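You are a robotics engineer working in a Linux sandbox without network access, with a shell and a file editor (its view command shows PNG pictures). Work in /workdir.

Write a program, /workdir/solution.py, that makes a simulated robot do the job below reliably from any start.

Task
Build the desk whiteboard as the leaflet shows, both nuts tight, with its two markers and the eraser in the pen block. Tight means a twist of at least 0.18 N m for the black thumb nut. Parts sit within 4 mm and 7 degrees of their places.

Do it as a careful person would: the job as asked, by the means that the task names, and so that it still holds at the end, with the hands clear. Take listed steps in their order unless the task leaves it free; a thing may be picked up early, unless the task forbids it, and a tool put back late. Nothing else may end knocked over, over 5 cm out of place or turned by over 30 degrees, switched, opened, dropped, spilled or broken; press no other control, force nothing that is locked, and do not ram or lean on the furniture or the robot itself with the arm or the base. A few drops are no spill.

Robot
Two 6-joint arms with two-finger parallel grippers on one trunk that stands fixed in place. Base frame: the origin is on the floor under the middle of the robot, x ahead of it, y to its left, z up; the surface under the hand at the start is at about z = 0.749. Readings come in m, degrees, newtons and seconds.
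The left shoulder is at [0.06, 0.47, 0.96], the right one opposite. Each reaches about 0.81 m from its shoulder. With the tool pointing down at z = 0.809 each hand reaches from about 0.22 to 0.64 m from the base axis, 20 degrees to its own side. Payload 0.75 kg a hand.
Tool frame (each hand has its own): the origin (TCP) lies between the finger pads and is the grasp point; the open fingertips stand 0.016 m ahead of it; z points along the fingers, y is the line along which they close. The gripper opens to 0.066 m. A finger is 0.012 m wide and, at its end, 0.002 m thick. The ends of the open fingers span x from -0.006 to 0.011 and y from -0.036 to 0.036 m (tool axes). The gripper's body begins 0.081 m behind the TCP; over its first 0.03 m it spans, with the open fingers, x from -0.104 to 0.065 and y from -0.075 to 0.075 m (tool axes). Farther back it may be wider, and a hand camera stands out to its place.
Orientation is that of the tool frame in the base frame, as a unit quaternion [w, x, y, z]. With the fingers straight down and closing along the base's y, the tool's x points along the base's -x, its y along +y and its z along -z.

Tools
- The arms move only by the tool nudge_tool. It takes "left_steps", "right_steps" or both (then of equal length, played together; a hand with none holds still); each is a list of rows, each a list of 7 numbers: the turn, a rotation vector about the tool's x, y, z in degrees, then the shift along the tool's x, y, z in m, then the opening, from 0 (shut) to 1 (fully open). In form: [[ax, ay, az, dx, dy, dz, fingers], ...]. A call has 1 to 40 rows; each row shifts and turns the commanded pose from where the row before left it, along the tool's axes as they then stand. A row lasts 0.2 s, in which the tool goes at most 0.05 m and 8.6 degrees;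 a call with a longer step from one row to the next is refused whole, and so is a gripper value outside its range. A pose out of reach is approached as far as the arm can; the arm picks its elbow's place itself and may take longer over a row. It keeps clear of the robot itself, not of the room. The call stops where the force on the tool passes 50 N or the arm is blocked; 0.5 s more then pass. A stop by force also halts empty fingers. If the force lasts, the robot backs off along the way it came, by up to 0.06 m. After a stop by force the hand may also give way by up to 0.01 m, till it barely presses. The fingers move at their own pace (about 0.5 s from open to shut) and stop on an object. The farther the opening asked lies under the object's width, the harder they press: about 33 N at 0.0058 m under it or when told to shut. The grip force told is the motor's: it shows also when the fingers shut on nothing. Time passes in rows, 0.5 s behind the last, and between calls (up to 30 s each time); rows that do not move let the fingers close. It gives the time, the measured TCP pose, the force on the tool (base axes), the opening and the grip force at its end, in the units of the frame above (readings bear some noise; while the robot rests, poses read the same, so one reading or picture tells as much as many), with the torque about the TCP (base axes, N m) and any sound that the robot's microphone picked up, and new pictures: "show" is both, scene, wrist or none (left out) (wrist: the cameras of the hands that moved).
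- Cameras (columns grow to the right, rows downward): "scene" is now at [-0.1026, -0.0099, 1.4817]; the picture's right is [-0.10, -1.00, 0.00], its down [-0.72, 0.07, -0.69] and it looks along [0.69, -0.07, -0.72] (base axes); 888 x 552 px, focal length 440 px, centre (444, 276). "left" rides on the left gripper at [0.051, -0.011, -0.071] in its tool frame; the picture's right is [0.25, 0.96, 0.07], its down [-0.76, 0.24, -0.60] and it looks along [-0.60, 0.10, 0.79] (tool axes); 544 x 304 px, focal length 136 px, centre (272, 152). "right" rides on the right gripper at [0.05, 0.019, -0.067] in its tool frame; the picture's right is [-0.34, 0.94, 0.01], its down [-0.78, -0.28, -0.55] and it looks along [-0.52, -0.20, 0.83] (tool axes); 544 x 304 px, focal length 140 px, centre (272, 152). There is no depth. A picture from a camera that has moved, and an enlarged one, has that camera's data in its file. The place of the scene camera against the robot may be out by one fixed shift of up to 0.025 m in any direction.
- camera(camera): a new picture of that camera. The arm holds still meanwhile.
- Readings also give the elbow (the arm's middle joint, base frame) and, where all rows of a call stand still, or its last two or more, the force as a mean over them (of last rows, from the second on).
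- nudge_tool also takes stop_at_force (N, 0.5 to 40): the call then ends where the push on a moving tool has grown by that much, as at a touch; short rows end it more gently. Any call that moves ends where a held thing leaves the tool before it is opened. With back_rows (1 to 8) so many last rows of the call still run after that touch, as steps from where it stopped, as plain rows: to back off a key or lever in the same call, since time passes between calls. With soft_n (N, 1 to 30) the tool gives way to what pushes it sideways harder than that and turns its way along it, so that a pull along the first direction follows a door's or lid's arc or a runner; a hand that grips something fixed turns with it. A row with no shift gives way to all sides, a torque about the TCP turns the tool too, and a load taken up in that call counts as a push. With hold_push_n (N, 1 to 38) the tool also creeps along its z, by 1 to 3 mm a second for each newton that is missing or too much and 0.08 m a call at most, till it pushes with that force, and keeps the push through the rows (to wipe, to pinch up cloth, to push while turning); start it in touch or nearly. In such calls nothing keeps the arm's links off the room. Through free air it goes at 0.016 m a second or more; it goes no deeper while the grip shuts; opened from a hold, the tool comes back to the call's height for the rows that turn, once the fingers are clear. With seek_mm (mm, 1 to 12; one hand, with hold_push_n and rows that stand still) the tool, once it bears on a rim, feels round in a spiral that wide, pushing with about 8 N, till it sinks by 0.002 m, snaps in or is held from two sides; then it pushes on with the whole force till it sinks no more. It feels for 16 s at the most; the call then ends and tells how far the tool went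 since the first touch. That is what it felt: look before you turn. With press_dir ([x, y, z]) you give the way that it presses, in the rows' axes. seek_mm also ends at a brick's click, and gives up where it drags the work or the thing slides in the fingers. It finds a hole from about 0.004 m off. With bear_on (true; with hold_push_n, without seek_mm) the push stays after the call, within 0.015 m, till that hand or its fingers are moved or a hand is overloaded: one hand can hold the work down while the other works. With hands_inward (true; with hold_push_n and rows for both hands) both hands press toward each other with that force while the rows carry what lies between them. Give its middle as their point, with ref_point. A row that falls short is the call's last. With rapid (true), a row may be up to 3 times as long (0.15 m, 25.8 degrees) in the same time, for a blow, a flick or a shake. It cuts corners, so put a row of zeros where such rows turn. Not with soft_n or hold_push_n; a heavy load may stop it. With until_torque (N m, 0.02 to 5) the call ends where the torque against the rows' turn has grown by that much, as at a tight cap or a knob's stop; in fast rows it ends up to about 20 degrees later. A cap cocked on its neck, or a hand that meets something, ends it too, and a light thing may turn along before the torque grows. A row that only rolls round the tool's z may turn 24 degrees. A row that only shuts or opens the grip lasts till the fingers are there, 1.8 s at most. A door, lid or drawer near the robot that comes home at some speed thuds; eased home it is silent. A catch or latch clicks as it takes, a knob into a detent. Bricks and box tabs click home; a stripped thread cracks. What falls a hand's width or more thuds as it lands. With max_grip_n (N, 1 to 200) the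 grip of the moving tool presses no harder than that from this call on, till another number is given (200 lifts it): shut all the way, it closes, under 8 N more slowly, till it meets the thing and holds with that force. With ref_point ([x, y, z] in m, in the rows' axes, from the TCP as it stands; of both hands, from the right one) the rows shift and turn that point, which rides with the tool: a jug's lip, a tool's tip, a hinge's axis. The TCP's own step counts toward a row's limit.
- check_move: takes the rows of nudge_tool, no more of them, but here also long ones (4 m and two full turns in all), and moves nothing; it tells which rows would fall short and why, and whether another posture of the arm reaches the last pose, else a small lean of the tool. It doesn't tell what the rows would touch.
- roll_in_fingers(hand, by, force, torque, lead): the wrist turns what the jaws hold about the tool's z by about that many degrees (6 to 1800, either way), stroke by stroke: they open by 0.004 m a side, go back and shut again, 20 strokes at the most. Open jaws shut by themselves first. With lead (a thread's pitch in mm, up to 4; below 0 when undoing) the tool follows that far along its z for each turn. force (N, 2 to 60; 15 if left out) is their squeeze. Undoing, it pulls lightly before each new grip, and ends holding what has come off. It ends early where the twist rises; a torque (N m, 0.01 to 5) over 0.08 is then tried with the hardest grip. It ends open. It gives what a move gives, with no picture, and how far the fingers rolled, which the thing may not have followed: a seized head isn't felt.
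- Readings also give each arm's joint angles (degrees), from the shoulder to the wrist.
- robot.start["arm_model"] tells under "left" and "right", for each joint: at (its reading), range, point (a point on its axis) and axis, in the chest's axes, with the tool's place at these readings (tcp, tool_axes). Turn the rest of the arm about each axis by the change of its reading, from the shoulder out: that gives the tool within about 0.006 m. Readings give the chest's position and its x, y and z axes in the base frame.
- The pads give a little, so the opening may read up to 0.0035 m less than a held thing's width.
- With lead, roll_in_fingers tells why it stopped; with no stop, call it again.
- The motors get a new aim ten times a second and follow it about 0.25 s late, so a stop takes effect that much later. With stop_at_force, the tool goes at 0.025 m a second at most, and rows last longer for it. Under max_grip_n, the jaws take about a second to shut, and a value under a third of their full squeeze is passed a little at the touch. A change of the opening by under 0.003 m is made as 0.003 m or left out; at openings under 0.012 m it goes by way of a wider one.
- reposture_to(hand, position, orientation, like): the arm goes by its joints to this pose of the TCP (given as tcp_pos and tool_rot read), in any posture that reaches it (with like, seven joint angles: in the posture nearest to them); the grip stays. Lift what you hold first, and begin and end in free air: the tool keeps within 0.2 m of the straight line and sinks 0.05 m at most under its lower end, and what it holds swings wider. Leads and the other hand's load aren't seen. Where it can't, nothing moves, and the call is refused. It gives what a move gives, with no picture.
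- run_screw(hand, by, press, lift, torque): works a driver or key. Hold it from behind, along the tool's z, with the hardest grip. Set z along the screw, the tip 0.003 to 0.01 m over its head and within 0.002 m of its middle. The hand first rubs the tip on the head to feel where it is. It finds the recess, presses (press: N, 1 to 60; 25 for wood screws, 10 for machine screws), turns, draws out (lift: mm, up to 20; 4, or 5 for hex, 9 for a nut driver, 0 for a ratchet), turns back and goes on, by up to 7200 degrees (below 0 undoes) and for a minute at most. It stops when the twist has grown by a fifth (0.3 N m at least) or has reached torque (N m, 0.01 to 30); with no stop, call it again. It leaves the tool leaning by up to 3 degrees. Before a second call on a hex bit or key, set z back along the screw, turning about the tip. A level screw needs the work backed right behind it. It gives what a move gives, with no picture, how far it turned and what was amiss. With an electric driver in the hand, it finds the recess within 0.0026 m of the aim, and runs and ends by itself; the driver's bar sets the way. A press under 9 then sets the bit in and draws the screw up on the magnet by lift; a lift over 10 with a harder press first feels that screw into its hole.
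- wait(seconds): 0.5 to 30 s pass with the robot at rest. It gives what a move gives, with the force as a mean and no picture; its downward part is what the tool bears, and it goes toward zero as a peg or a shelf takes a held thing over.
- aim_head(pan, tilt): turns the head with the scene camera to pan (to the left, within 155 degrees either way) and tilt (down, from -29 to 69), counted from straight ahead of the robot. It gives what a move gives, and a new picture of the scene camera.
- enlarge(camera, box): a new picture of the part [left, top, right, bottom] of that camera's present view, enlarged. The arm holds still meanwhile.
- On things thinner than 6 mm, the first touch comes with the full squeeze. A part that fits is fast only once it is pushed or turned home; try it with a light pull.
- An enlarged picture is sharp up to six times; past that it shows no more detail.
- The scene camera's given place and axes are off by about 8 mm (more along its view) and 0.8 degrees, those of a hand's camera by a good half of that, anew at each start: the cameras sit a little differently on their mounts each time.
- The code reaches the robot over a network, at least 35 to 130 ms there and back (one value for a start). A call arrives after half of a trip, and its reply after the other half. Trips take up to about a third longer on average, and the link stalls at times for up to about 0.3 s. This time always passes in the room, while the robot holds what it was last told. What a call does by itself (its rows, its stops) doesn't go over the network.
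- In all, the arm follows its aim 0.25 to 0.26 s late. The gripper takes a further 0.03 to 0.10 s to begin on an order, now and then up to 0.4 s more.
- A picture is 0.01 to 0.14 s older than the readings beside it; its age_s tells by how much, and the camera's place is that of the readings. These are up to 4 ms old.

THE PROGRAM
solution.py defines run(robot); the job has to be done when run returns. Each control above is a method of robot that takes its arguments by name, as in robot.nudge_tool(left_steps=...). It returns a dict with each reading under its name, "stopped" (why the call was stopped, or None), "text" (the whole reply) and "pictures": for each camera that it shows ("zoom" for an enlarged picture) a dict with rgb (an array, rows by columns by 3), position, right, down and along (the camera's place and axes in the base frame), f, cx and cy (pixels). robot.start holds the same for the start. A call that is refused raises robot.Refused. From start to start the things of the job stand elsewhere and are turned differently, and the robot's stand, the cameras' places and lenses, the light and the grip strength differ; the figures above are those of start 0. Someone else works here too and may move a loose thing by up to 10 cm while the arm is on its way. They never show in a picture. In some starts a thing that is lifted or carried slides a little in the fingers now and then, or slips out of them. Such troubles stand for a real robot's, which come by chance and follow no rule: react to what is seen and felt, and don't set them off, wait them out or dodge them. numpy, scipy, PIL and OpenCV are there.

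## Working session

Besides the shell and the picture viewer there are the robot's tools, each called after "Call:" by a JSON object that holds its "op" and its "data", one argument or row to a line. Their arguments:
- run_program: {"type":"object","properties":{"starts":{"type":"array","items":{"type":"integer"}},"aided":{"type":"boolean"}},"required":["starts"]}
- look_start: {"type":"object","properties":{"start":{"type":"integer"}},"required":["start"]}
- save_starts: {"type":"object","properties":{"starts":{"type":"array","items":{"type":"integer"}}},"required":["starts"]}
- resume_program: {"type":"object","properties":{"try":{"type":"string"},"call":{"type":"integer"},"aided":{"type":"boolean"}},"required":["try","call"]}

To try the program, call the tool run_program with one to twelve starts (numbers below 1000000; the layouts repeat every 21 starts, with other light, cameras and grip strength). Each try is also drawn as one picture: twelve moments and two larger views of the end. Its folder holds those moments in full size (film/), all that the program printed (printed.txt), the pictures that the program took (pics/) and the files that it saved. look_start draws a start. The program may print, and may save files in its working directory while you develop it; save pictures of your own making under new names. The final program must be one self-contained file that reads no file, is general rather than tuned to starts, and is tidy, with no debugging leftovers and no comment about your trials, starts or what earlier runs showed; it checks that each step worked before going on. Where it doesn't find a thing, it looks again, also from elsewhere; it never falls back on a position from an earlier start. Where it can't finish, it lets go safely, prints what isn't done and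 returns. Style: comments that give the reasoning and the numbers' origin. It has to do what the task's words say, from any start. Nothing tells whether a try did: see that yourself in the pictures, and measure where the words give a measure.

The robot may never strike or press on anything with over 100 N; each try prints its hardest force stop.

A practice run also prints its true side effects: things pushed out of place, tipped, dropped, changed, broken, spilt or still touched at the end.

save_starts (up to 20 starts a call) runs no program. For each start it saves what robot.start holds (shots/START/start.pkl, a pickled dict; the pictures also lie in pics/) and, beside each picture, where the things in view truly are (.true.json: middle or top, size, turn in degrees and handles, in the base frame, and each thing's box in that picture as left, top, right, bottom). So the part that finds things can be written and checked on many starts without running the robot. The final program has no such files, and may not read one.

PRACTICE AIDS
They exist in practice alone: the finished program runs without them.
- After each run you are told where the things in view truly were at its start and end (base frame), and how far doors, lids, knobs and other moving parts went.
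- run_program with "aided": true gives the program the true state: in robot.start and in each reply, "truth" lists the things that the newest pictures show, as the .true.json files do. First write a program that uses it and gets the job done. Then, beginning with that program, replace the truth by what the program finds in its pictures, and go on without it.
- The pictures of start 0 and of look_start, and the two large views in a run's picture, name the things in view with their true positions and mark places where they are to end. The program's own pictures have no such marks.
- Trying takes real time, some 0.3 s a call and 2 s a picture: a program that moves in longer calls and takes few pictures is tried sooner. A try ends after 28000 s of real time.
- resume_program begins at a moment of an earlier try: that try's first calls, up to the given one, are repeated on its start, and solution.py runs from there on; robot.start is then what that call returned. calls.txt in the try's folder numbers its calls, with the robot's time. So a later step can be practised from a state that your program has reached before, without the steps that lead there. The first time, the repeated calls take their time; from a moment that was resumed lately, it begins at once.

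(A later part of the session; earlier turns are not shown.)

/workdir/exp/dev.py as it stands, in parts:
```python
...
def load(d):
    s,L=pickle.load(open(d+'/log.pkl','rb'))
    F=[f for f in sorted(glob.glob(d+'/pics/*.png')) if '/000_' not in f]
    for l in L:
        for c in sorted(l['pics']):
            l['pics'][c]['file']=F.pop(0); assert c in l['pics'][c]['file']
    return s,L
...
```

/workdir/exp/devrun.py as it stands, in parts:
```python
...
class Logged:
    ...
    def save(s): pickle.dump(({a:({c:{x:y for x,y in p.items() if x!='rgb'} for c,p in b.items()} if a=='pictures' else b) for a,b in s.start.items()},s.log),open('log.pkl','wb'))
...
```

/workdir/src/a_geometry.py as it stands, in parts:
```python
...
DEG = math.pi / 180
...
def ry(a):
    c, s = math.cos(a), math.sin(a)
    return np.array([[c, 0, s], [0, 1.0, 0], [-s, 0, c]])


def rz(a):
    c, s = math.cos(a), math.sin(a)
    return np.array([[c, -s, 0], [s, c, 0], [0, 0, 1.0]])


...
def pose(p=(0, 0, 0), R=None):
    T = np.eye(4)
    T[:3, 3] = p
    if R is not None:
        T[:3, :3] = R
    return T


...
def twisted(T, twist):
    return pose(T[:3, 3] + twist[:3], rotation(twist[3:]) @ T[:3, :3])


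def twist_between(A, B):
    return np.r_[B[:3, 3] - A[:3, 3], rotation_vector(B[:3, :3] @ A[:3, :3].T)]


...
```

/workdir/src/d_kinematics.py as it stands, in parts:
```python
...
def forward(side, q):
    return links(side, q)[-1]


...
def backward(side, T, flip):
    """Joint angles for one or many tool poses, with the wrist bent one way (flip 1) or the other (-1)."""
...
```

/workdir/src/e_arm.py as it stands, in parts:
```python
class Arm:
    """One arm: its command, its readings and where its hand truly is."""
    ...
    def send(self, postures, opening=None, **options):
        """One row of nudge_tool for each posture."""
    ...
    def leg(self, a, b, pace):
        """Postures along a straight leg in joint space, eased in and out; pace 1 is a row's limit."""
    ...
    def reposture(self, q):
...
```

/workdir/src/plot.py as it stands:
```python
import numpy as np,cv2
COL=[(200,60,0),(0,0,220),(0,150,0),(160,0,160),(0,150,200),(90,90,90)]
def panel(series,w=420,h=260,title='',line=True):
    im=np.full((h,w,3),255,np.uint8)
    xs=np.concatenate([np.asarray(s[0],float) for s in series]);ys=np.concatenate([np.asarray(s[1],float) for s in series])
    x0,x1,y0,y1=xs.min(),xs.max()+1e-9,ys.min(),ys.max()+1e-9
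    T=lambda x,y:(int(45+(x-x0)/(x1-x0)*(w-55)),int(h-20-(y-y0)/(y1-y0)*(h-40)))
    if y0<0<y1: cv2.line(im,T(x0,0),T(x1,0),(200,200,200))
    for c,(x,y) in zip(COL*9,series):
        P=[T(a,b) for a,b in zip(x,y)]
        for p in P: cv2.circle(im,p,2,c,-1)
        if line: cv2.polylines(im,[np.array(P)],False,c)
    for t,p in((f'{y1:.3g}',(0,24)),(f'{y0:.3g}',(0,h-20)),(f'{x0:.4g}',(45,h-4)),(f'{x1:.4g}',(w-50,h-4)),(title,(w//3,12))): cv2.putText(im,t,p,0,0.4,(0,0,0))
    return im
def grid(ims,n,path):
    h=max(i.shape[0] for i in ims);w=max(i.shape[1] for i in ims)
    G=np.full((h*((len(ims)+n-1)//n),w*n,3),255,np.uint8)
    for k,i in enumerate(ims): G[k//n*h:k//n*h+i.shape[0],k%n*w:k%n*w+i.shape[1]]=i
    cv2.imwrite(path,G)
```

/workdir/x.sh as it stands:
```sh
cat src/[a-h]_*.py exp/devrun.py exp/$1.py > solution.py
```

```bash
cd /workdir && cat > exp/e7.py <<'E'
def run(robot):
    R=Logged(robot);arms=[Arm(R,'left'),Arm(R,'right')];out=open('out.txt','w');rng=np.random.default_rng(1)
    park=lambda a:np.array([a.side*10,-25,100,0,80,0])*DEG
    for a in arms: a.send(a.leg(a.aim,park(a),.9))
    a=arms[0];T=pose([480,20,1050],rz(-70*DEG)@ry(math.pi-50*DEG)@rz(30*DEG));q=backward(1,T,1);a.reposture(q)
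    def err(): e=twist_between(forward(1,a.aim),a.hand.T);return np.r_[e[:3],e[3:]/DEG]
    def series(name,f,n=8):
        E=[]
        for i in range(n): f(i);E.append(err())
        E=np.array(E);print(name,'mean',E.mean(0),'sd',E.std(0),file=out);out.flush();DATA[name]=E
    DATA={};back=np.array([.9,2.5,-1.8,1.6,-1.4,1.6])*DEG
    series('same',lambda i:a.send([q-k*back for k in (1,1,.5,.15,0)]))
    series('zero',lambda i:a.send([q]),6)
    series('zero5',lambda i:a.send([q]*5),6)
    def vary(prof,**k):
        def f(i):
            t=q+rng.normal(size=6)*.15*DEG;a.send([t-x*back for x in prof],**k)
        return f
    series('vary',vary((1,1,.5,.15,0)))
    series('vary hold',vary((1,1,.5,.15,0,0,0,0)))
    series('slow',vary([1,1]+list(np.linspace(1,0,16))))
    series('slowF',vary((1,1,.5,.15,0),stop_at_force=40))
    def rep(i):
        t=q+rng.normal(size=6)*.15*DEG;a.send([t-back]*2);a.reposture(t)
    series('repost',rep)
    a.send([q-k*back for k in (1,1,.5,.15,0)])
    for ax,st in ((2,-.7),(0,.7),(1,.7),(5,.2*DEG)):
        series('ramp%d'%ax,lambda i:a.send([backward(1,twisted(forward(1,a.aim),np.eye(6)[ax]*st),1)]),22)
    pickle.dump(DATA,open('data.pkl','wb'));R.save()
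E
sh x.sh e7
```

```text
(no output)
```

Call:
{"op": "run_program", "data": {
  "starts": [5],
  "aided": true
}}

```text
start 5: the program ran to its end; ended at 211 s after 160 calls; force stops 0; side effects: none; picture: runs/012_start5/film.png
truly, at the start (base frame, m): grooved post middle [0.592, 0.334, 0.859], turned 176.0 degrees; grooved post middle [0.513, 0.339, 0.859], turned 174.0 degrees; cross rail middle [0.488, 0.292, 0.768], turned 180.0 degrees; cork strip middle [0.461, -0.273, 0.768], turned -164.0 degrees; cross rail middle [0.486, 0.232, 0.768], turned 1.0 degrees; white panel middle [0.451, -0.337, 0.803], turned 176.0 degrees; top bar middle [0.497, 0.182, 0.767], turned -169.0 degrees; yellow sign middle [0.52, -0.297, 0.769], turned 175.0 degrees; pen block middle [0.316, 0.042, 0.765], turned -95.0 degrees; slim blue marker middle [0.369, 0.348, 0.81], turned 80.0 degrees; slim red marker middle [0.434, 0.344, 0.81], turned -84.0 degrees; green eraser middle [0.4, -0.131, 0.767], turned -31.0 degrees; black thumb nut middle [0.48, -0.228, 0.758], turned 9.0 degrees; black thumb nut middle [0.43, 0.092, 0.758], turned 130.0 degrees; framing board middle [0.471, -0.006, 0.76], turned -94.0 degrees; memo board foot middle [0.531, -0.009, 0.772], turned -94.0 degrees
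truly, at the end (base frame, m): grooved post middle [0.592, 0.334, 0.859], turned 176.0 degrees; grooved post middle [0.513, 0.339, 0.859], turned 174.0 degrees; cross rail middle [0.488, 0.292, 0.768], turned 180.0 degrees; cork strip middle [0.461, -0.273, 0.768], turned -164.0 degrees; cross rail middle [0.486, 0.232, 0.768], turned 1.0 degrees; white panel middle [0.451, -0.337, 0.803], turned 176.0 degrees; top bar middle [0.497, 0.182, 0.767], turned -169.0 degrees; yellow sign middle [0.52, -0.297, 0.769], turned 175.0 degrees; pen block middle [0.316, 0.042, 0.765], turned -95.0 degrees; slim blue marker middle [0.369, 0.348, 0.81], turned 80.0 degrees; slim red marker middle [0.434, 0.344, 0.81], turned -84.0 degrees; green eraser middle [0.4, -0.131, 0.767], turned -31.0 degrees; black thumb nut middle [0.48, -0.228, 0.758], turned 9.0 degrees; black thumb nut middle [0.43, 0.092, 0.758], turned 130.0 degrees; memo board foot middle [0.531, -0.009, 0.772], turned -94.0 degrees; framing board middle [0.471, -0.006, 0.76], turned -94.0 degrees
```

```bash
cd /workdir && cat runs/012_start5/out.txt; rm -f v/p.png; python3 - <<'E'
exec(open('/workdir/exp/dev.py').read())
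D=pickle.load(open('runs/012_start5/data.pkl','rb'));ims=[]
for k in ('same','zero','ramp2','ramp0','ramp1','ramp5'):
    E=D[k];x=np.arange(len(E));ims+=[panel([(x,E[:,j]-E[0,j]) for j in range(3)],420,220,k+' pos'),panel([(x,E[:,j]-E[0,j]) for j in range(3,6)],420,220,k+' rot')]
grid(ims,4,'v/p.png')
E
```

```text
same mean [ -3.97   0.86 -12.27   0.98   1.39  -0.25] sd [0.7  0.68 0.53 0.07 0.09 0.07]
zero mean [ -3.77   0.55 -12.2    0.89   1.47  -0.22] sd [0. 0. 0. 0. 0. 0.]
zero5 mean [ -3.77   0.55 -12.17   0.89   1.47  -0.22] sd [0.   0.   0.04 0.   0.   0.  ]
vary mean [ -3.91   0.94 -12.87   0.92   1.27  -0.27] sd [0.91 0.52 0.99 0.11 0.18 0.09]
vary hold mean [ -3.79   0.63 -12.7    0.91   1.39  -0.33] sd [0.48 0.41 0.56 0.11 0.11 0.07]
slow mean [ -4.14   0.1  -11.23   0.96   0.9   -0.25] sd [0.42 0.69 1.13 0.22 0.11 0.14]
slowF mean [ -5.22  -0.24 -11.17   0.98   0.94  -0.18] sd [0.72 0.62 1.21 0.16 0.21 0.12]
repost mean [ -3.13   1.64 -11.77   1.03   1.4   -0.14] sd [0.38 0.2  0.54 0.13 0.14 0.1 ]
ramp2 mean [-1.36  0.67 -7.27  0.89  0.67 -0.06] sd [0.77 0.37 1.95 0.14 0.23 0.04]
ramp0 mean [ -4.     2.21 -11.38   0.99   0.77  -0.1 ] sd [0.75 0.51 1.85 0.07 0.05 0.07]
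ramp1 mean [ -2.01  -0.17 -17.79   1.24   1.05  -0.16] sd [0.93 0.69 5.01 0.27 0.39 0.07]
ramp5 mean [  0.44   0.89 -24.5    1.61   1.74  -0.31] sd [0.51 0.69 0.55 0.16 0.13 0.12]
```

View /workdir/v/p.png

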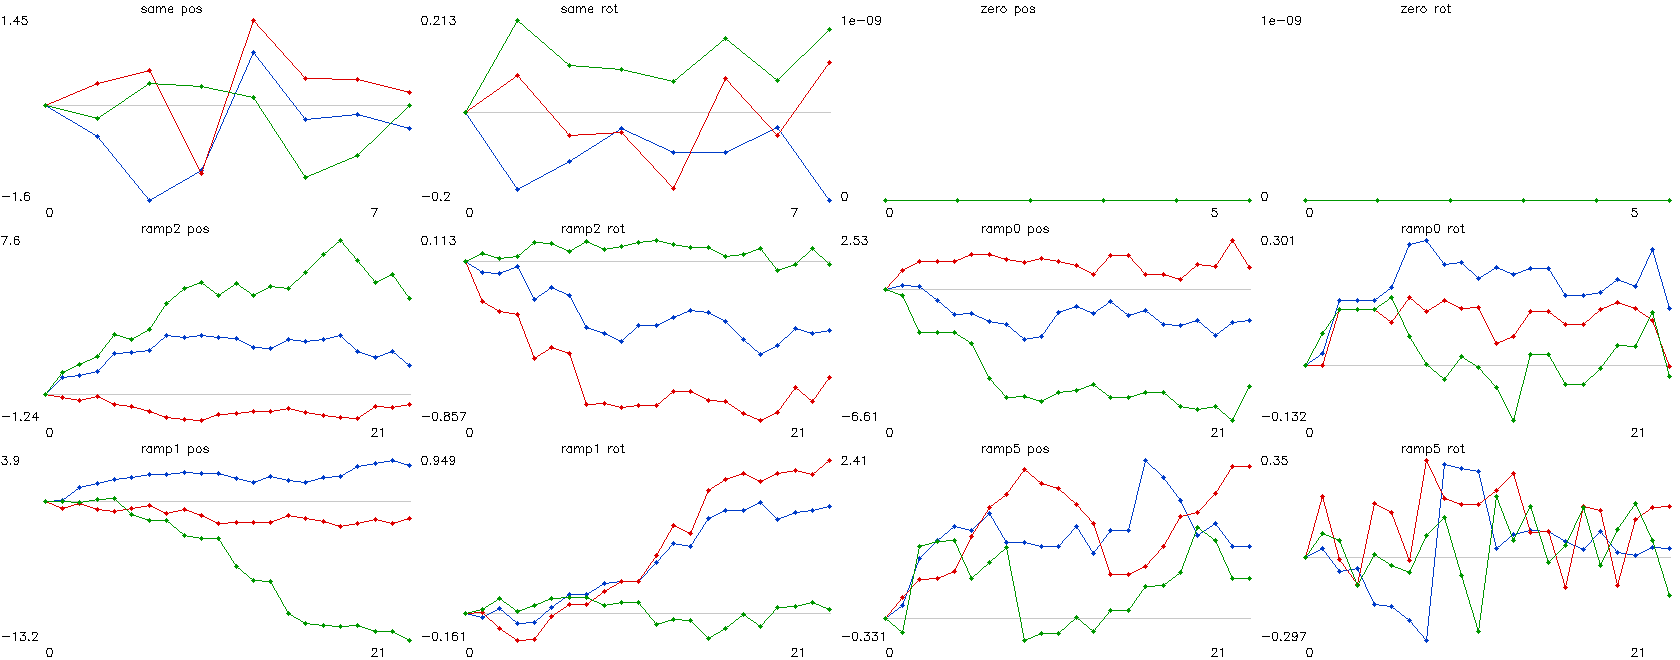

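```bash
cd /workdir && ls -la . src exp && cat x.sh && wc -l src/*.py exp/*.py
```

```text
.:
total 84
drwxr-xr-x  9 agent agent  4096 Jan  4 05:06 .
drwxr-xr-x 22 root  root   4096 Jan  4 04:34 ..
drwxr-xr-x  2 agent agent  4096 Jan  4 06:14 exp
drwxr-xr-x  2 agent agent  4096 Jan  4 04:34 pics
drwxr-xr-x 33 agent agent  4096 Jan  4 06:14 runs
drwxr-xr-x 24 agent agent  4096 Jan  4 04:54 shots
-rw-r--r--  1 agent agent 38508 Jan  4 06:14 solution.py
drwxr-xr-x  2 agent agent  4096 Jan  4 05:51 src
drwxr-xr-x  3 agent agent  4096 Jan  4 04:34 start0
drwxr-xr-x  2 agent agent  4096 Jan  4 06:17 v
-rw-r--r--  1 agent agent    57 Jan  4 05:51 x.sh

exp:
total 236
drwxr-xr-x 2 agent agent   4096 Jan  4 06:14 .
drwxr-xr-x 9 agent agent   4096 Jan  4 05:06 ..
-rw-r--r-- 1 agent agent    467 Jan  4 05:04 an.py
-rw-r--r-- 1 agent agent   4141 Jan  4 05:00 base.py
-rw-r--r-- 1 agent agent 155585 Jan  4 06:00 cal.pkl
-rw-r--r-- 1 agent agent   1551 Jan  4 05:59 cal1.py
-rw-r--r-- 1 agent agent   2049 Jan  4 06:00 cal2.py
-rw-r--r-- 1 agent agent   1308 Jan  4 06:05 cal3.py
-rw-r--r-- 1 agent agent   2707 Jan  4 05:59 dev.py
-rw-r--r-- 1 agent agent   1715 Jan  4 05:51 devrun.py
-rw-r--r-- 1 agent agent   2802 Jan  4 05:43 dim.json
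-rw-r--r-- 1 agent agent   1837 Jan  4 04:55 e1.py
-rw-r--r-- 1 agent agent   2164 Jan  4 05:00 e2.py
-rw-r--r-- 1 agent agent   1010 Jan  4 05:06 e3.py
-rw-r--r-- 1 agent agent    728 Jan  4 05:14 e4.py
-rw-r--r-- 1 agent agent   2567 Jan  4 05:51 e5.py
-rw-r--r-- 1 agent agent   2066 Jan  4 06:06 e6.py
-rw-r--r-- 1 agent agent   1557 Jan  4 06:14 e7.py
-rw-r--r-- 1 agent agent   3058 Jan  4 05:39 fitdim.py
-rw-r--r-- 1 agent agent   4626 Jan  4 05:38 kitp.py

src:
total 56
drwxr-xr-x 2 agent agent  4096 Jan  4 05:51 .
drwxr-xr-x 9 agent agent  4096 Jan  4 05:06 ..
-rw-r--r-- 1 agent agent  7778 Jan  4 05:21 a_geometry.py
-rw-r--r-- 1 agent agent 10232 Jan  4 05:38 b_fitting.py
-rw-r--r-- 1 agent agent  3942 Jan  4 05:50 c_kit.py
-rw-r--r-- 1 agent agent  9470 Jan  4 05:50 d_kinematics.py
-rw-r--r-- 1 agent agent  3814 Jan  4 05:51 e_arm.py
-rw-r--r-- 1 agent agent  1103 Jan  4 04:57 kin0.py
-rw-r--r-- 1 agent agent  1115 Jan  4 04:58 plot.py
cat src/[a-h]_*.py exp/devrun.py exp/$1.py > solution.py
  218 src/a_geometry.py
  196 src/b_fitting.py
  114 src/c_kit.py
  204 src/d_kinematics.py
   76 src/e_arm.py
   24 src/kin0.py
   19 src/plot.py
   12 exp/an.py
   68 exp/base.py
   24 exp/cal1.py
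   33 exp/cal2.py
   21 exp/cal3.py
   46 exp/dev.py
   23 exp/devrun.py
   34 exp/e1.py
   42 exp/e2.py
   21 exp/e3.py
   15 exp/e4.py
   44 exp/e5.py
   32 exp/e6.py
   29 exp/e7.py
   48 exp/fitdim.py
   61 exp/kitp.py
 1404 total
```

```bash
cd /workdir && cat src/a_geometry.py src/b_fitting.py
```

```text
import itertools
import math

import cv2
import numpy as np
from scipy.spatial.transform import Rotation

cv2.setNumThreads(1)

# ----------------------------------------------------------------------------
# Geometry. Lengths are in mm and angles in radians, except at the robot's
# interface. A pose is a 4x4 matrix; a twist is (shift, rotation vector) in
# world axes, about the origin of the pose that it is applied to.
# ----------------------------------------------------------------------------
DEG = math.pi / 180
EX, EY, EZ = np.eye(3)


def rx(a):
    c, s = math.cos(a), math.sin(a)
    return np.array([[1.0, 0, 0], [0, c, -s], [0, s, c]])


def ry(a):
    c, s = math.cos(a), math.sin(a)
    return np.array([[c, 0, s], [0, 1.0, 0], [-s, 0, c]])


def rz(a):
    c, s = math.cos(a), math.sin(a)
    return np.array([[c, -s, 0], [s, c, 0], [0, 0, 1.0]])


def rotation(v):
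    return cv2.Rodrigues(np.asarray(v, float))[0]


def rotation_vector(R):
    return Rotation.from_matrix(R).as_rotvec()


def unit(v):
    return v / (np.linalg.norm(v, axis=-1, keepdims=True) + 1e-12)


def norm(v):
    return float(np.linalg.norm(v))


def pose(p=(0, 0, 0), R=None):
    T = np.eye(4)
    T[:3, 3] = p
    if R is not None:
        T[:3, :3] = R
    return T


def inverse(T):
    return pose(-T[:3, :3].T @ T[:3, 3], T[:3, :3].T)


def apply(T, points):
    return np.asarray(points) @ T[:3, :3].T + T[:3, 3]


def shifted(T, by):
    return pose(T[:3, 3] + by, T[:3, :3])


def twisted(T, twist):
    return pose(T[:3, 3] + twist[:3], rotation(twist[3:]) @ T[:3, :3])


def twist_between(A, B):
    return np.r_[B[:3, 3] - A[:3, 3], rotation_vector(B[:3, :3] @ A[:3, :3].T)]


def turned_about(T, point, R):
    return pose(point + R @ (T[:3, 3] - point), R @ T[:3, :3])


def heading(T):
    return math.atan2(T[1, 0] - T[0, 1], T[0, 0] + T[1, 1])


def spread(mm, degrees):
    """Covariance of a twist from standard deviations (one for all axes, or three)."""
    return np.diag(np.r_[np.ones(3) * mm, np.ones(3) * degrees * DEG] ** 2 + 1e-12)


class Shape:
    """A thing as the cameras see it (short edge pieces) and as it takes up room (boxes, rods)."""

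    PIECE = 1.5

    def __init__(self, scale=1.0):
        self.scale = scale
        self.pieces, self.boxes, self.rods = [], [], []

    def _add(self, points, along, reach, radius=0.0, sides=(EZ * 0, EZ * 0)):
        # A piece: middle, direction, half length, radius of its rounding, the two faces
        # that the rounding joins, its number of siblings and a lot for thinning them out.
        n = len(points)
        lot = (0.618 * np.arange(n) + 0.1) % 1
        s = self.scale
        self.pieces.append(np.column_stack([
            points * s, np.broadcast_to(along, (n, 3)), np.broadcast_to(reach, n) * s,
            np.full(n, radius * s), np.tile(np.r_[sides], (n, 1)), np.full(n, n), lot]))

    def edge(self, a, b, radius=0.0, sides=(EZ * 0, EZ * 0)):
        a, b = np.array(a, float), np.array(b, float)
        length = norm(b - a)
        n = max(1, int(length / self.PIECE - 0.5))
        t = (np.arange(n) + 1) / (n + 1)
        for r in ((radius, -radius) if radius else (0.0,)):
            self._add(a + t[:, None] * (b - a), (b - a) / length,
                      np.minimum(t, 1 - t) * length * 0.8, r, sides)

    def ring(self, x, y, z, radius):
        n = max(12, int(2 * math.pi * radius / self.PIECE))
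        a = 2 * math.pi * np.arange(n) / n
        out = np.column_stack([np.cos(a), np.sin(a), 0 * a])
        self._add(radius * out + (x, y, z), np.cross(EZ, out), 0.2 * radius)

    def outline(self, corners, z):
        for a, b in zip(corners, corners[1:] + corners[:1]):
            self.edge((*a, z), (*b, z))

    def opening(self, x, y, z, wide, long):
        self.outline([(x + i * wide / 2, y + j * long / 2) for i, j in ((-1, -1), (1, -1), (1, 1), (-1, 1))], z)

    def prism(self, corners, z0, z1):
        self.outline(corners, z0)
        self.outline(corners, z1)
        for c in corners:
            self.edge((*c, z0), (*c, z1))

    def solid(self, x, y, z0, z1, wide, long, radius=0.0):
        self.boxes.append(np.array([x, y, (z0 + z1) / 2, wide / 2, long / 2, (z1 - z0) / 2, radius]) * self.scale)

    def box(self, x, y, z0, z1, wide, long, radius=0.0):
        self.solid(x, y, z0, z1, wide, long, radius)
        middle = np.array([x, y, (z0 + z1) / 2])
        half = np.diag([wide / 2 - radius, long / 2 - radius, (z1 - z0) / 2 - radius])
        for k, i, j in itertools.product(range(3), (-1, 1), (-1, 1)):
            u, v = i * half[(k + 1) % 3], j * half[(k + 2) % 3]
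            self.edge(middle + u + v - half[k], middle + u + v + half[k], radius, (unit(u), unit(v)))

    def rod(self, x, y, z0, z1, radius, rings=(0, 1)):
        self.rods.append(np.array([x, y, z0, z1, radius]) * self.scale)
        self.edge((x, y, z0), (x, y, z1), radius)
        for k in rings:
            self.ring(x, y, (z0, z1)[k], radius)

    def done(self):
        self.pieces = np.vstack(self.pieces) if self.pieces else np.zeros((0, 16))
        self.boxes = np.array(self.boxes).reshape(-1, 7)
        self.rods = np.array(self.rods).reshape(-1, 5)
        x, y, z0, z1, r = self.rods.T
        # Every solid as a box (middle, half sizes), for the coarser questions of room.
        self.hulls = np.vstack([self.boxes[:, :6], np.column_stack([x, y, (z0 + z1) / 2, r, r, (z1 - z0) / 2])])
        self.low = (self.hulls[:, :3] - self.hulls[:, 3:]).min(0)
        self.high = (self.hulls[:, :3] + self.hulls[:, 3:]).max(0)
        self.middle = (self.low + self.high) / 2
        self.corners = np.array(list(itertools.product(*zip(self.low, self.high))))
        return self

    def hides(self, eye, points, margin):
        """Which points (own frame) lie behind this shape from eye; margin grows the solids."""
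        ray = points - eye
        ray[np.abs(ray) < 1e-9] = 1e-9

        def through(middle, half, ray):
            a, b = (middle - half - eye) / ray, (middle + half - eye) / ray
            return np.maximum(np.minimum(a, b).max(1), 0), np.minimum(np.maximum(a, b).min(1), 1)

        near = np.flatnonzero(np.less(*through(self.middle, self.high - self.middle + 1 + abs(margin), ray)))
        hidden = np.zeros(len(points), bool)
        if not len(near):
            return hidden
        ray = ray[near]
        for box in self.boxes:
            hidden[near] |= np.less(*through(box[:3], box[3:6] + margin - 0.33 * box[6], ray))
        for x, y, z0, z1, r in self.rods:
            enter, leave = through(np.array([x, y, (z0 + z1) / 2]), np.array([r, r, (z1 - z0) / 2]) + margin, ray)
            o = eye[:2] - (x, y)
            a, b = (ray[:, :2] ** 2).sum(1), ray[:, :2] @ o
            root = np.sqrt(np.maximum(b * b - a * (o @ o - (r + margin) ** 2), 0))
            hidden[near] |= np.maximum(enter, (-b - root) / a) < np.minimum(leave, (-b + root) / a)
        return hidden


class Body:
    """Something with a pose, possibly carried by another body. Cameras are bodies without a shape."""

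    def __init__(self, name, shape=None, T=None, parent=None, margin=-0.06):
        self.name, self.shape, self.parent, self.margin = name, shape, parent, margin
        self.local = np.eye(4) if T is None else T

    @property
    def T(self):
        return self.local if self.parent is None else self.parent.T @ self.local

    @T.setter
    def T(self, T):
        self.local = T if self.parent is None else inverse(self.parent.T) @ T

    @property
    def middle(self):
        return apply(self.T, self.shape.middle)

    def attach(self, parent):
        T = self.T
        self.parent = parent
        self.T = T

    def chain(self):
        return [self] + (self.parent.chain() if self.parent else [])


# ----------------------------------------------------------------------------
# Fitting shapes to pictures. The read poses of hands and cameras are off by
# millimetres and degrees, so all that has to be exact is measured by laying
# the parts' edges on the edges in (enlarged) pictures.
# ----------------------------------------------------------------------------
RANDOM = np.random.default_rng(0)


class Picture:
    def __init__(self, data, camera):
        self.camera = camera
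        self.rgb = np.ascontiguousarray(data["rgb"], np.float32)
        self.f = data["f"]
        self.centre = np.array([data["cx"], data["cy"]]) - 0.5     # pixel middles lie at halves
        self.size = np.array(self.rgb.shape[1::-1])
        self.smooth = cv2.GaussianBlur(self.rgb, (0, 0), 0.7)
        # Most of a picture is plain, so the median slope measures its grain.
        slope = np.linalg.norm(self.smooth[::3, 2:] - self.smooth[::3, :-2], axis=2)
        self.grain = float(np.median(slope)) + 0.5

    def project(self, points):
        q = apply(inverse(self.camera.T), points)
        return self.centre + self.f * q[..., :2] / np.maximum(q[..., 2:], 1e-3), q[..., 2]

    def shows(self, points, border=0):
        uv, depth = self.project(points)
        return (depth > 10) & (uv > border).all(-1) & (uv < self.size - 1 - border).all(-1)

    def rays(self, uv):
        q = (np.asarray(uv, float) - self.centre) / self.f
        return np.concatenate([q, np.ones_like(q[..., :1])], -1) @ self.camera.T[:3, :3].T

    def on_level(self, uv, z):
        eye, ray = self.camera.T[:3, 3], self.rays(uv)
        return eye + ray * (z - eye[2]) / np.minimum(ray[..., 2:], -1e-3)

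    def sample(self, uv, image=None):
        flat = np.asarray(uv, np.float32).reshape(-1, uv.shape[-2], 2)
        out = cv2.remap(self.smooth if image is None else image, flat, None, cv2.INTER_LINEAR,
                        borderMode=cv2.BORDER_REPLICATE)
        return out.reshape(uv.shape[:-1] + out.shape[2:])


def unhidden(eye, points, bodies):
    clear = np.ones(len(points), bool)
    for body in bodies:
        back = inverse(body.T)
        left = np.flatnonzero(clear)
        clear[left] = ~body.shape.hides(apply(back, eye), apply(back, points[left]), body.margin)
    return clear


def edge_pieces(picture, body, others, spacing=9.0):
    """The pieces of a body's edges that a picture should show: point, direction, half length, weight."""
    T, eye = body.T, picture.camera.T[:3, 3]
    P = body.shape.pieces
    view = P[:, :3] - apply(inverse(T), eye)
    far = np.linalg.norm(view, axis=1)
    across = np.cross(P[:, 3:6], view / far[:, None])
    slant = np.linalg.norm(across, axis=1)
    # Long edges are thinned more: the short ones alone fix a part along its length.
    keep = P[:, 15] < Shape.PIECE * slant * picture.f / far / (spacing * np.clip(P[:, 14] / 25, 0.4, 1.6))
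    # A rounded edge shows where the line of sight grazes it, between its two faces.
    out = unit(across) * P[:, 7:8]
    keep &= ((out * P[:, 8:11]).sum(1) >= 0) & ((out * P[:, 11:14]).sum(1) >= 0) & (slant > 0.12)
    points = apply(T, P[:, :3] + out)
    keep &= picture.shows(points, 4)
    chosen = np.flatnonzero(keep)
    chosen = chosen[unhidden(eye, points[chosen], [body] + [b for b in others if b is not body])]
    P = P[chosen]
    return points[chosen], P[:, 3:6] @ T[:3, :3].T, P[:, 6], 1 / np.sqrt(1 + P[:, 14] / 60)


class Probes:
    """For each edge piece in a picture: the picture's edges that lie across from it."""

    CANDIDATES = 5

    def __init__(self, picture, body, others, free, spacing):
        self.picture, self.body = picture, body
        self.points, along, half, self.weight = edge_pieces(picture, body, others, spacing)
        C = picture.camera.T
        self.uv, depth = picture.project(self.points)
        ahead = picture.project(self.points + 0.1 * along)[0] - self.uv
        self.half = np.minimum(half * np.linalg.norm(ahead, axis=1) / 0.1, 7.0)
        self.tangent = unit(ahead)
        self.normal = self.tangent @ np.array([[0.0, 1.0], [-1.0, 0.0]])
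        tilt = ((self.uv - picture.centre) * self.normal).sum(1) / picture.f
        pull = (np.column_stack([self.normal, -tilt]) * (picture.f / depth)[:, None]) @ C[:3, :3].T
        self.jacobian = np.zeros((len(pull), 6 * len(free)))
        for k, node in enumerate(free):
            sign = (node in body.chain()) - (node in picture.camera.chain())
            lever = self.points - node.T[:3, 3]
            self.jacobian[:, 6 * k:6 * k + 6] = sign * np.hstack([pull, np.cross(lever, pull)])

    def search(self, reach):
        reach = int(min(max(reach, 4), 70)) + 4
        steps = np.arange(-reach - 1, reach + 2.0)
        taps = np.linspace(-1, 1, 7)[:, None, None] * (self.half[:, None] * self.tangent)
        uv = (self.uv + taps)[:, :, None] + steps[:, None] * self.normal[:, None]
        profile = self.picture.sample(uv).mean(0)
        slope = np.linalg.norm(profile[:, 2:] - profile[:, :-2], axis=2)
        before, here, after = slope[:, 2:-4], slope[:, 3:-3], slope[:, 4:-2]
        # Edges of things are sharp and shadows soft: only what stands out of its surroundings counts.
        sharp = (here - 0.8 * np.minimum(slope[:, :-6], slope[:, 6:])) / self.picture.grain
        sharp = np.where((here > before) & (here >= after), sharp, 0) ** 2
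        trust = sharp / (sharp + 2.5 * (4 / (1 + self.half))[:, None])
        offset = steps[4:-4] + 0.5 * (before - after) / np.minimum(before + after - 2 * here, -1e-6)
        best = np.argsort(-trust * np.exp(-0.7 * (steps[4:-4] / reach) ** 2), axis=1)[:, :self.CANDIDATES]
        self.offsets = np.clip(np.take_along_axis(offset, best, 1), -reach, reach)
        self.trust = np.take_along_axis(trust, best, 1)

    def agreement(self, blur=0.9):
        return (self.trust * np.exp(-0.5 * (self.offsets / blur) ** 2)).max(1)


def best_twists(probes, mean, cov, tries):
    """The twists that lay most edge pieces on edges: annealed soft matching from several guesses."""
    J, weight, offsets, trust = (np.concatenate([getattr(p, name) for p in probes]).astype(np.float32)
                                 for name in ("jacobian", "weight", "offsets", "trust"))
    information = np.linalg.inv(cov)
    wander = np.sqrt(((J @ cov) * J).sum(1))
    rows = np.arange(len(J))

    def cost(x):
        return 0.5 * (((x - mean) @ information) * (x - mean)).sum(1)

    def matches(x, blur):
        miss = offsets - (x.astype(np.float32) @ J.T)[:, :, None]
        return trust * np.exp(-0.5 * np.minimum((miss / blur[:, None]) ** 2, 40))

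    x = np.zeros((1, len(mean)))
    blurs = [np.full(len(J), b, np.float32) for b in (1.5, 1.0, 0.8)]
    if tries > 1:
        coarse = np.clip(0.3 * wander, 1.2, 9).astype(np.float32)
        steps = np.arange(-80, 81, dtype=np.float32)
        table = np.log1p((trust[:, None] * np.exp(-0.5 * np.minimum(
            ((offsets[:, None] - steps[:, None]) / coarse[:, None, None]) ** 2, 40))).max(2) / 0.4)
        guesses = mean + RANDOM.normal(size=(100 * tries, len(mean))) @ np.linalg.cholesky(cov).T
        few = rows[::1 + len(J) // 700]
        cells = np.clip(np.rint(guesses @ J[few].T).astype(int) + 80, 0, 160)
        x = np.vstack([x, guesses[np.argsort(-(table[few, cells] @ weight[few]))[:tries]]])
        blurs = [np.maximum(coarse * k, 0.9) for k in (1.3, 1, 1, 0.7, 0.7, 0.5, 0.35, 0.25, 0.15)] + blurs[1:]
    for blur in blurs:
        like = matches(x, blur)
        total = like.sum(2) + 1e-9
        aim = (like * offsets).sum(2) / total
        grip = (weight * total / (total + 0.4) / blur ** 2).astype(float)
        H = (J.T * grip[:, None, :]) @ J + information
        x = np.linalg.solve(H, ((grip * aim) @ J + information @ mean)[..., None])[..., 0]
    best = np.argmax(np.log1p(matches(x, blurs[-1]).max(2) / 0.4) @ weight - cost(x))
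    return x[best], np.linalg.inv(H[best])


class Fit:
    """Moves the bodies in priors ({body: covariance}) till the shapes of seen match the pictures."""

    def __init__(self, pictures, seen, others, priors, tries=12, rounds=3, spacing=9.0):
        self.free = list(priors)
        begin = [node.local.copy() for node in self.free]
        cov = np.zeros((6 * len(priors), 6 * len(priors)))
        for k, node in enumerate(self.free):
            cov[6 * k:6 * k + 6, 6 * k:6 * k + 6] = priors[node]
        self.cov = cov
        for n in range(rounds + 1):
            probes = [Probes(p, b, others, self.free, spacing) for p in pictures for b in seen]
            self.probes = [p for p in probes if len(p.uv)]
            wander = [np.sqrt(((p.jacobian @ cov) * p.jacobian).sum(1)).max() for p in self.probes]
            # While the first guess is far off, its linear picture of the matter is too: search twice.
            wide = tries > 1 and (n == 0 or n == 1 and rounds > 2 and max(wander, default=0) > 10)
            for p, w in zip(self.probes, wander):
                p.search(2.5 * w / (1 + 2 * n) if wide else 4)
            if n == rounds or not self.probes or not self.free:
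                break
            mean = np.concatenate([twist_between(node.T, (node.parent.T if node.parent else np.eye(4)) @ T)
                                   for node, T in zip(self.free, begin)])
            if wide and n:
                x, self.cov = best_twists(self.probes, 0 * mean, cov / 9, tries)
            else:
                x, self.cov = best_twists(self.probes, mean, cov, tries if wide else 1)
            for k, node in sorted(enumerate(self.free), key=lambda item: -len(item[1].chain())):
                node.T = twisted(node.T, x[6 * k:6 * k + 6])

    def support(self, body=None, camera=None):
        """The share of the edge pieces that lie on an edge, and their number."""
        probes = [p for p in self.probes if body in (None, p.body) and camera in (None, p.picture.camera)]
        if not probes:
            return 0.0, 0
        weight = np.concatenate([p.weight for p in probes])
        return float(np.concatenate([p.agreement() for p in probes]) @ weight / weight.sum()), len(weight)

    def covariance(self, node):
        k = 6 * self.free.index(node)
        return self.cov[k:k + 6, k:k + 6]
```

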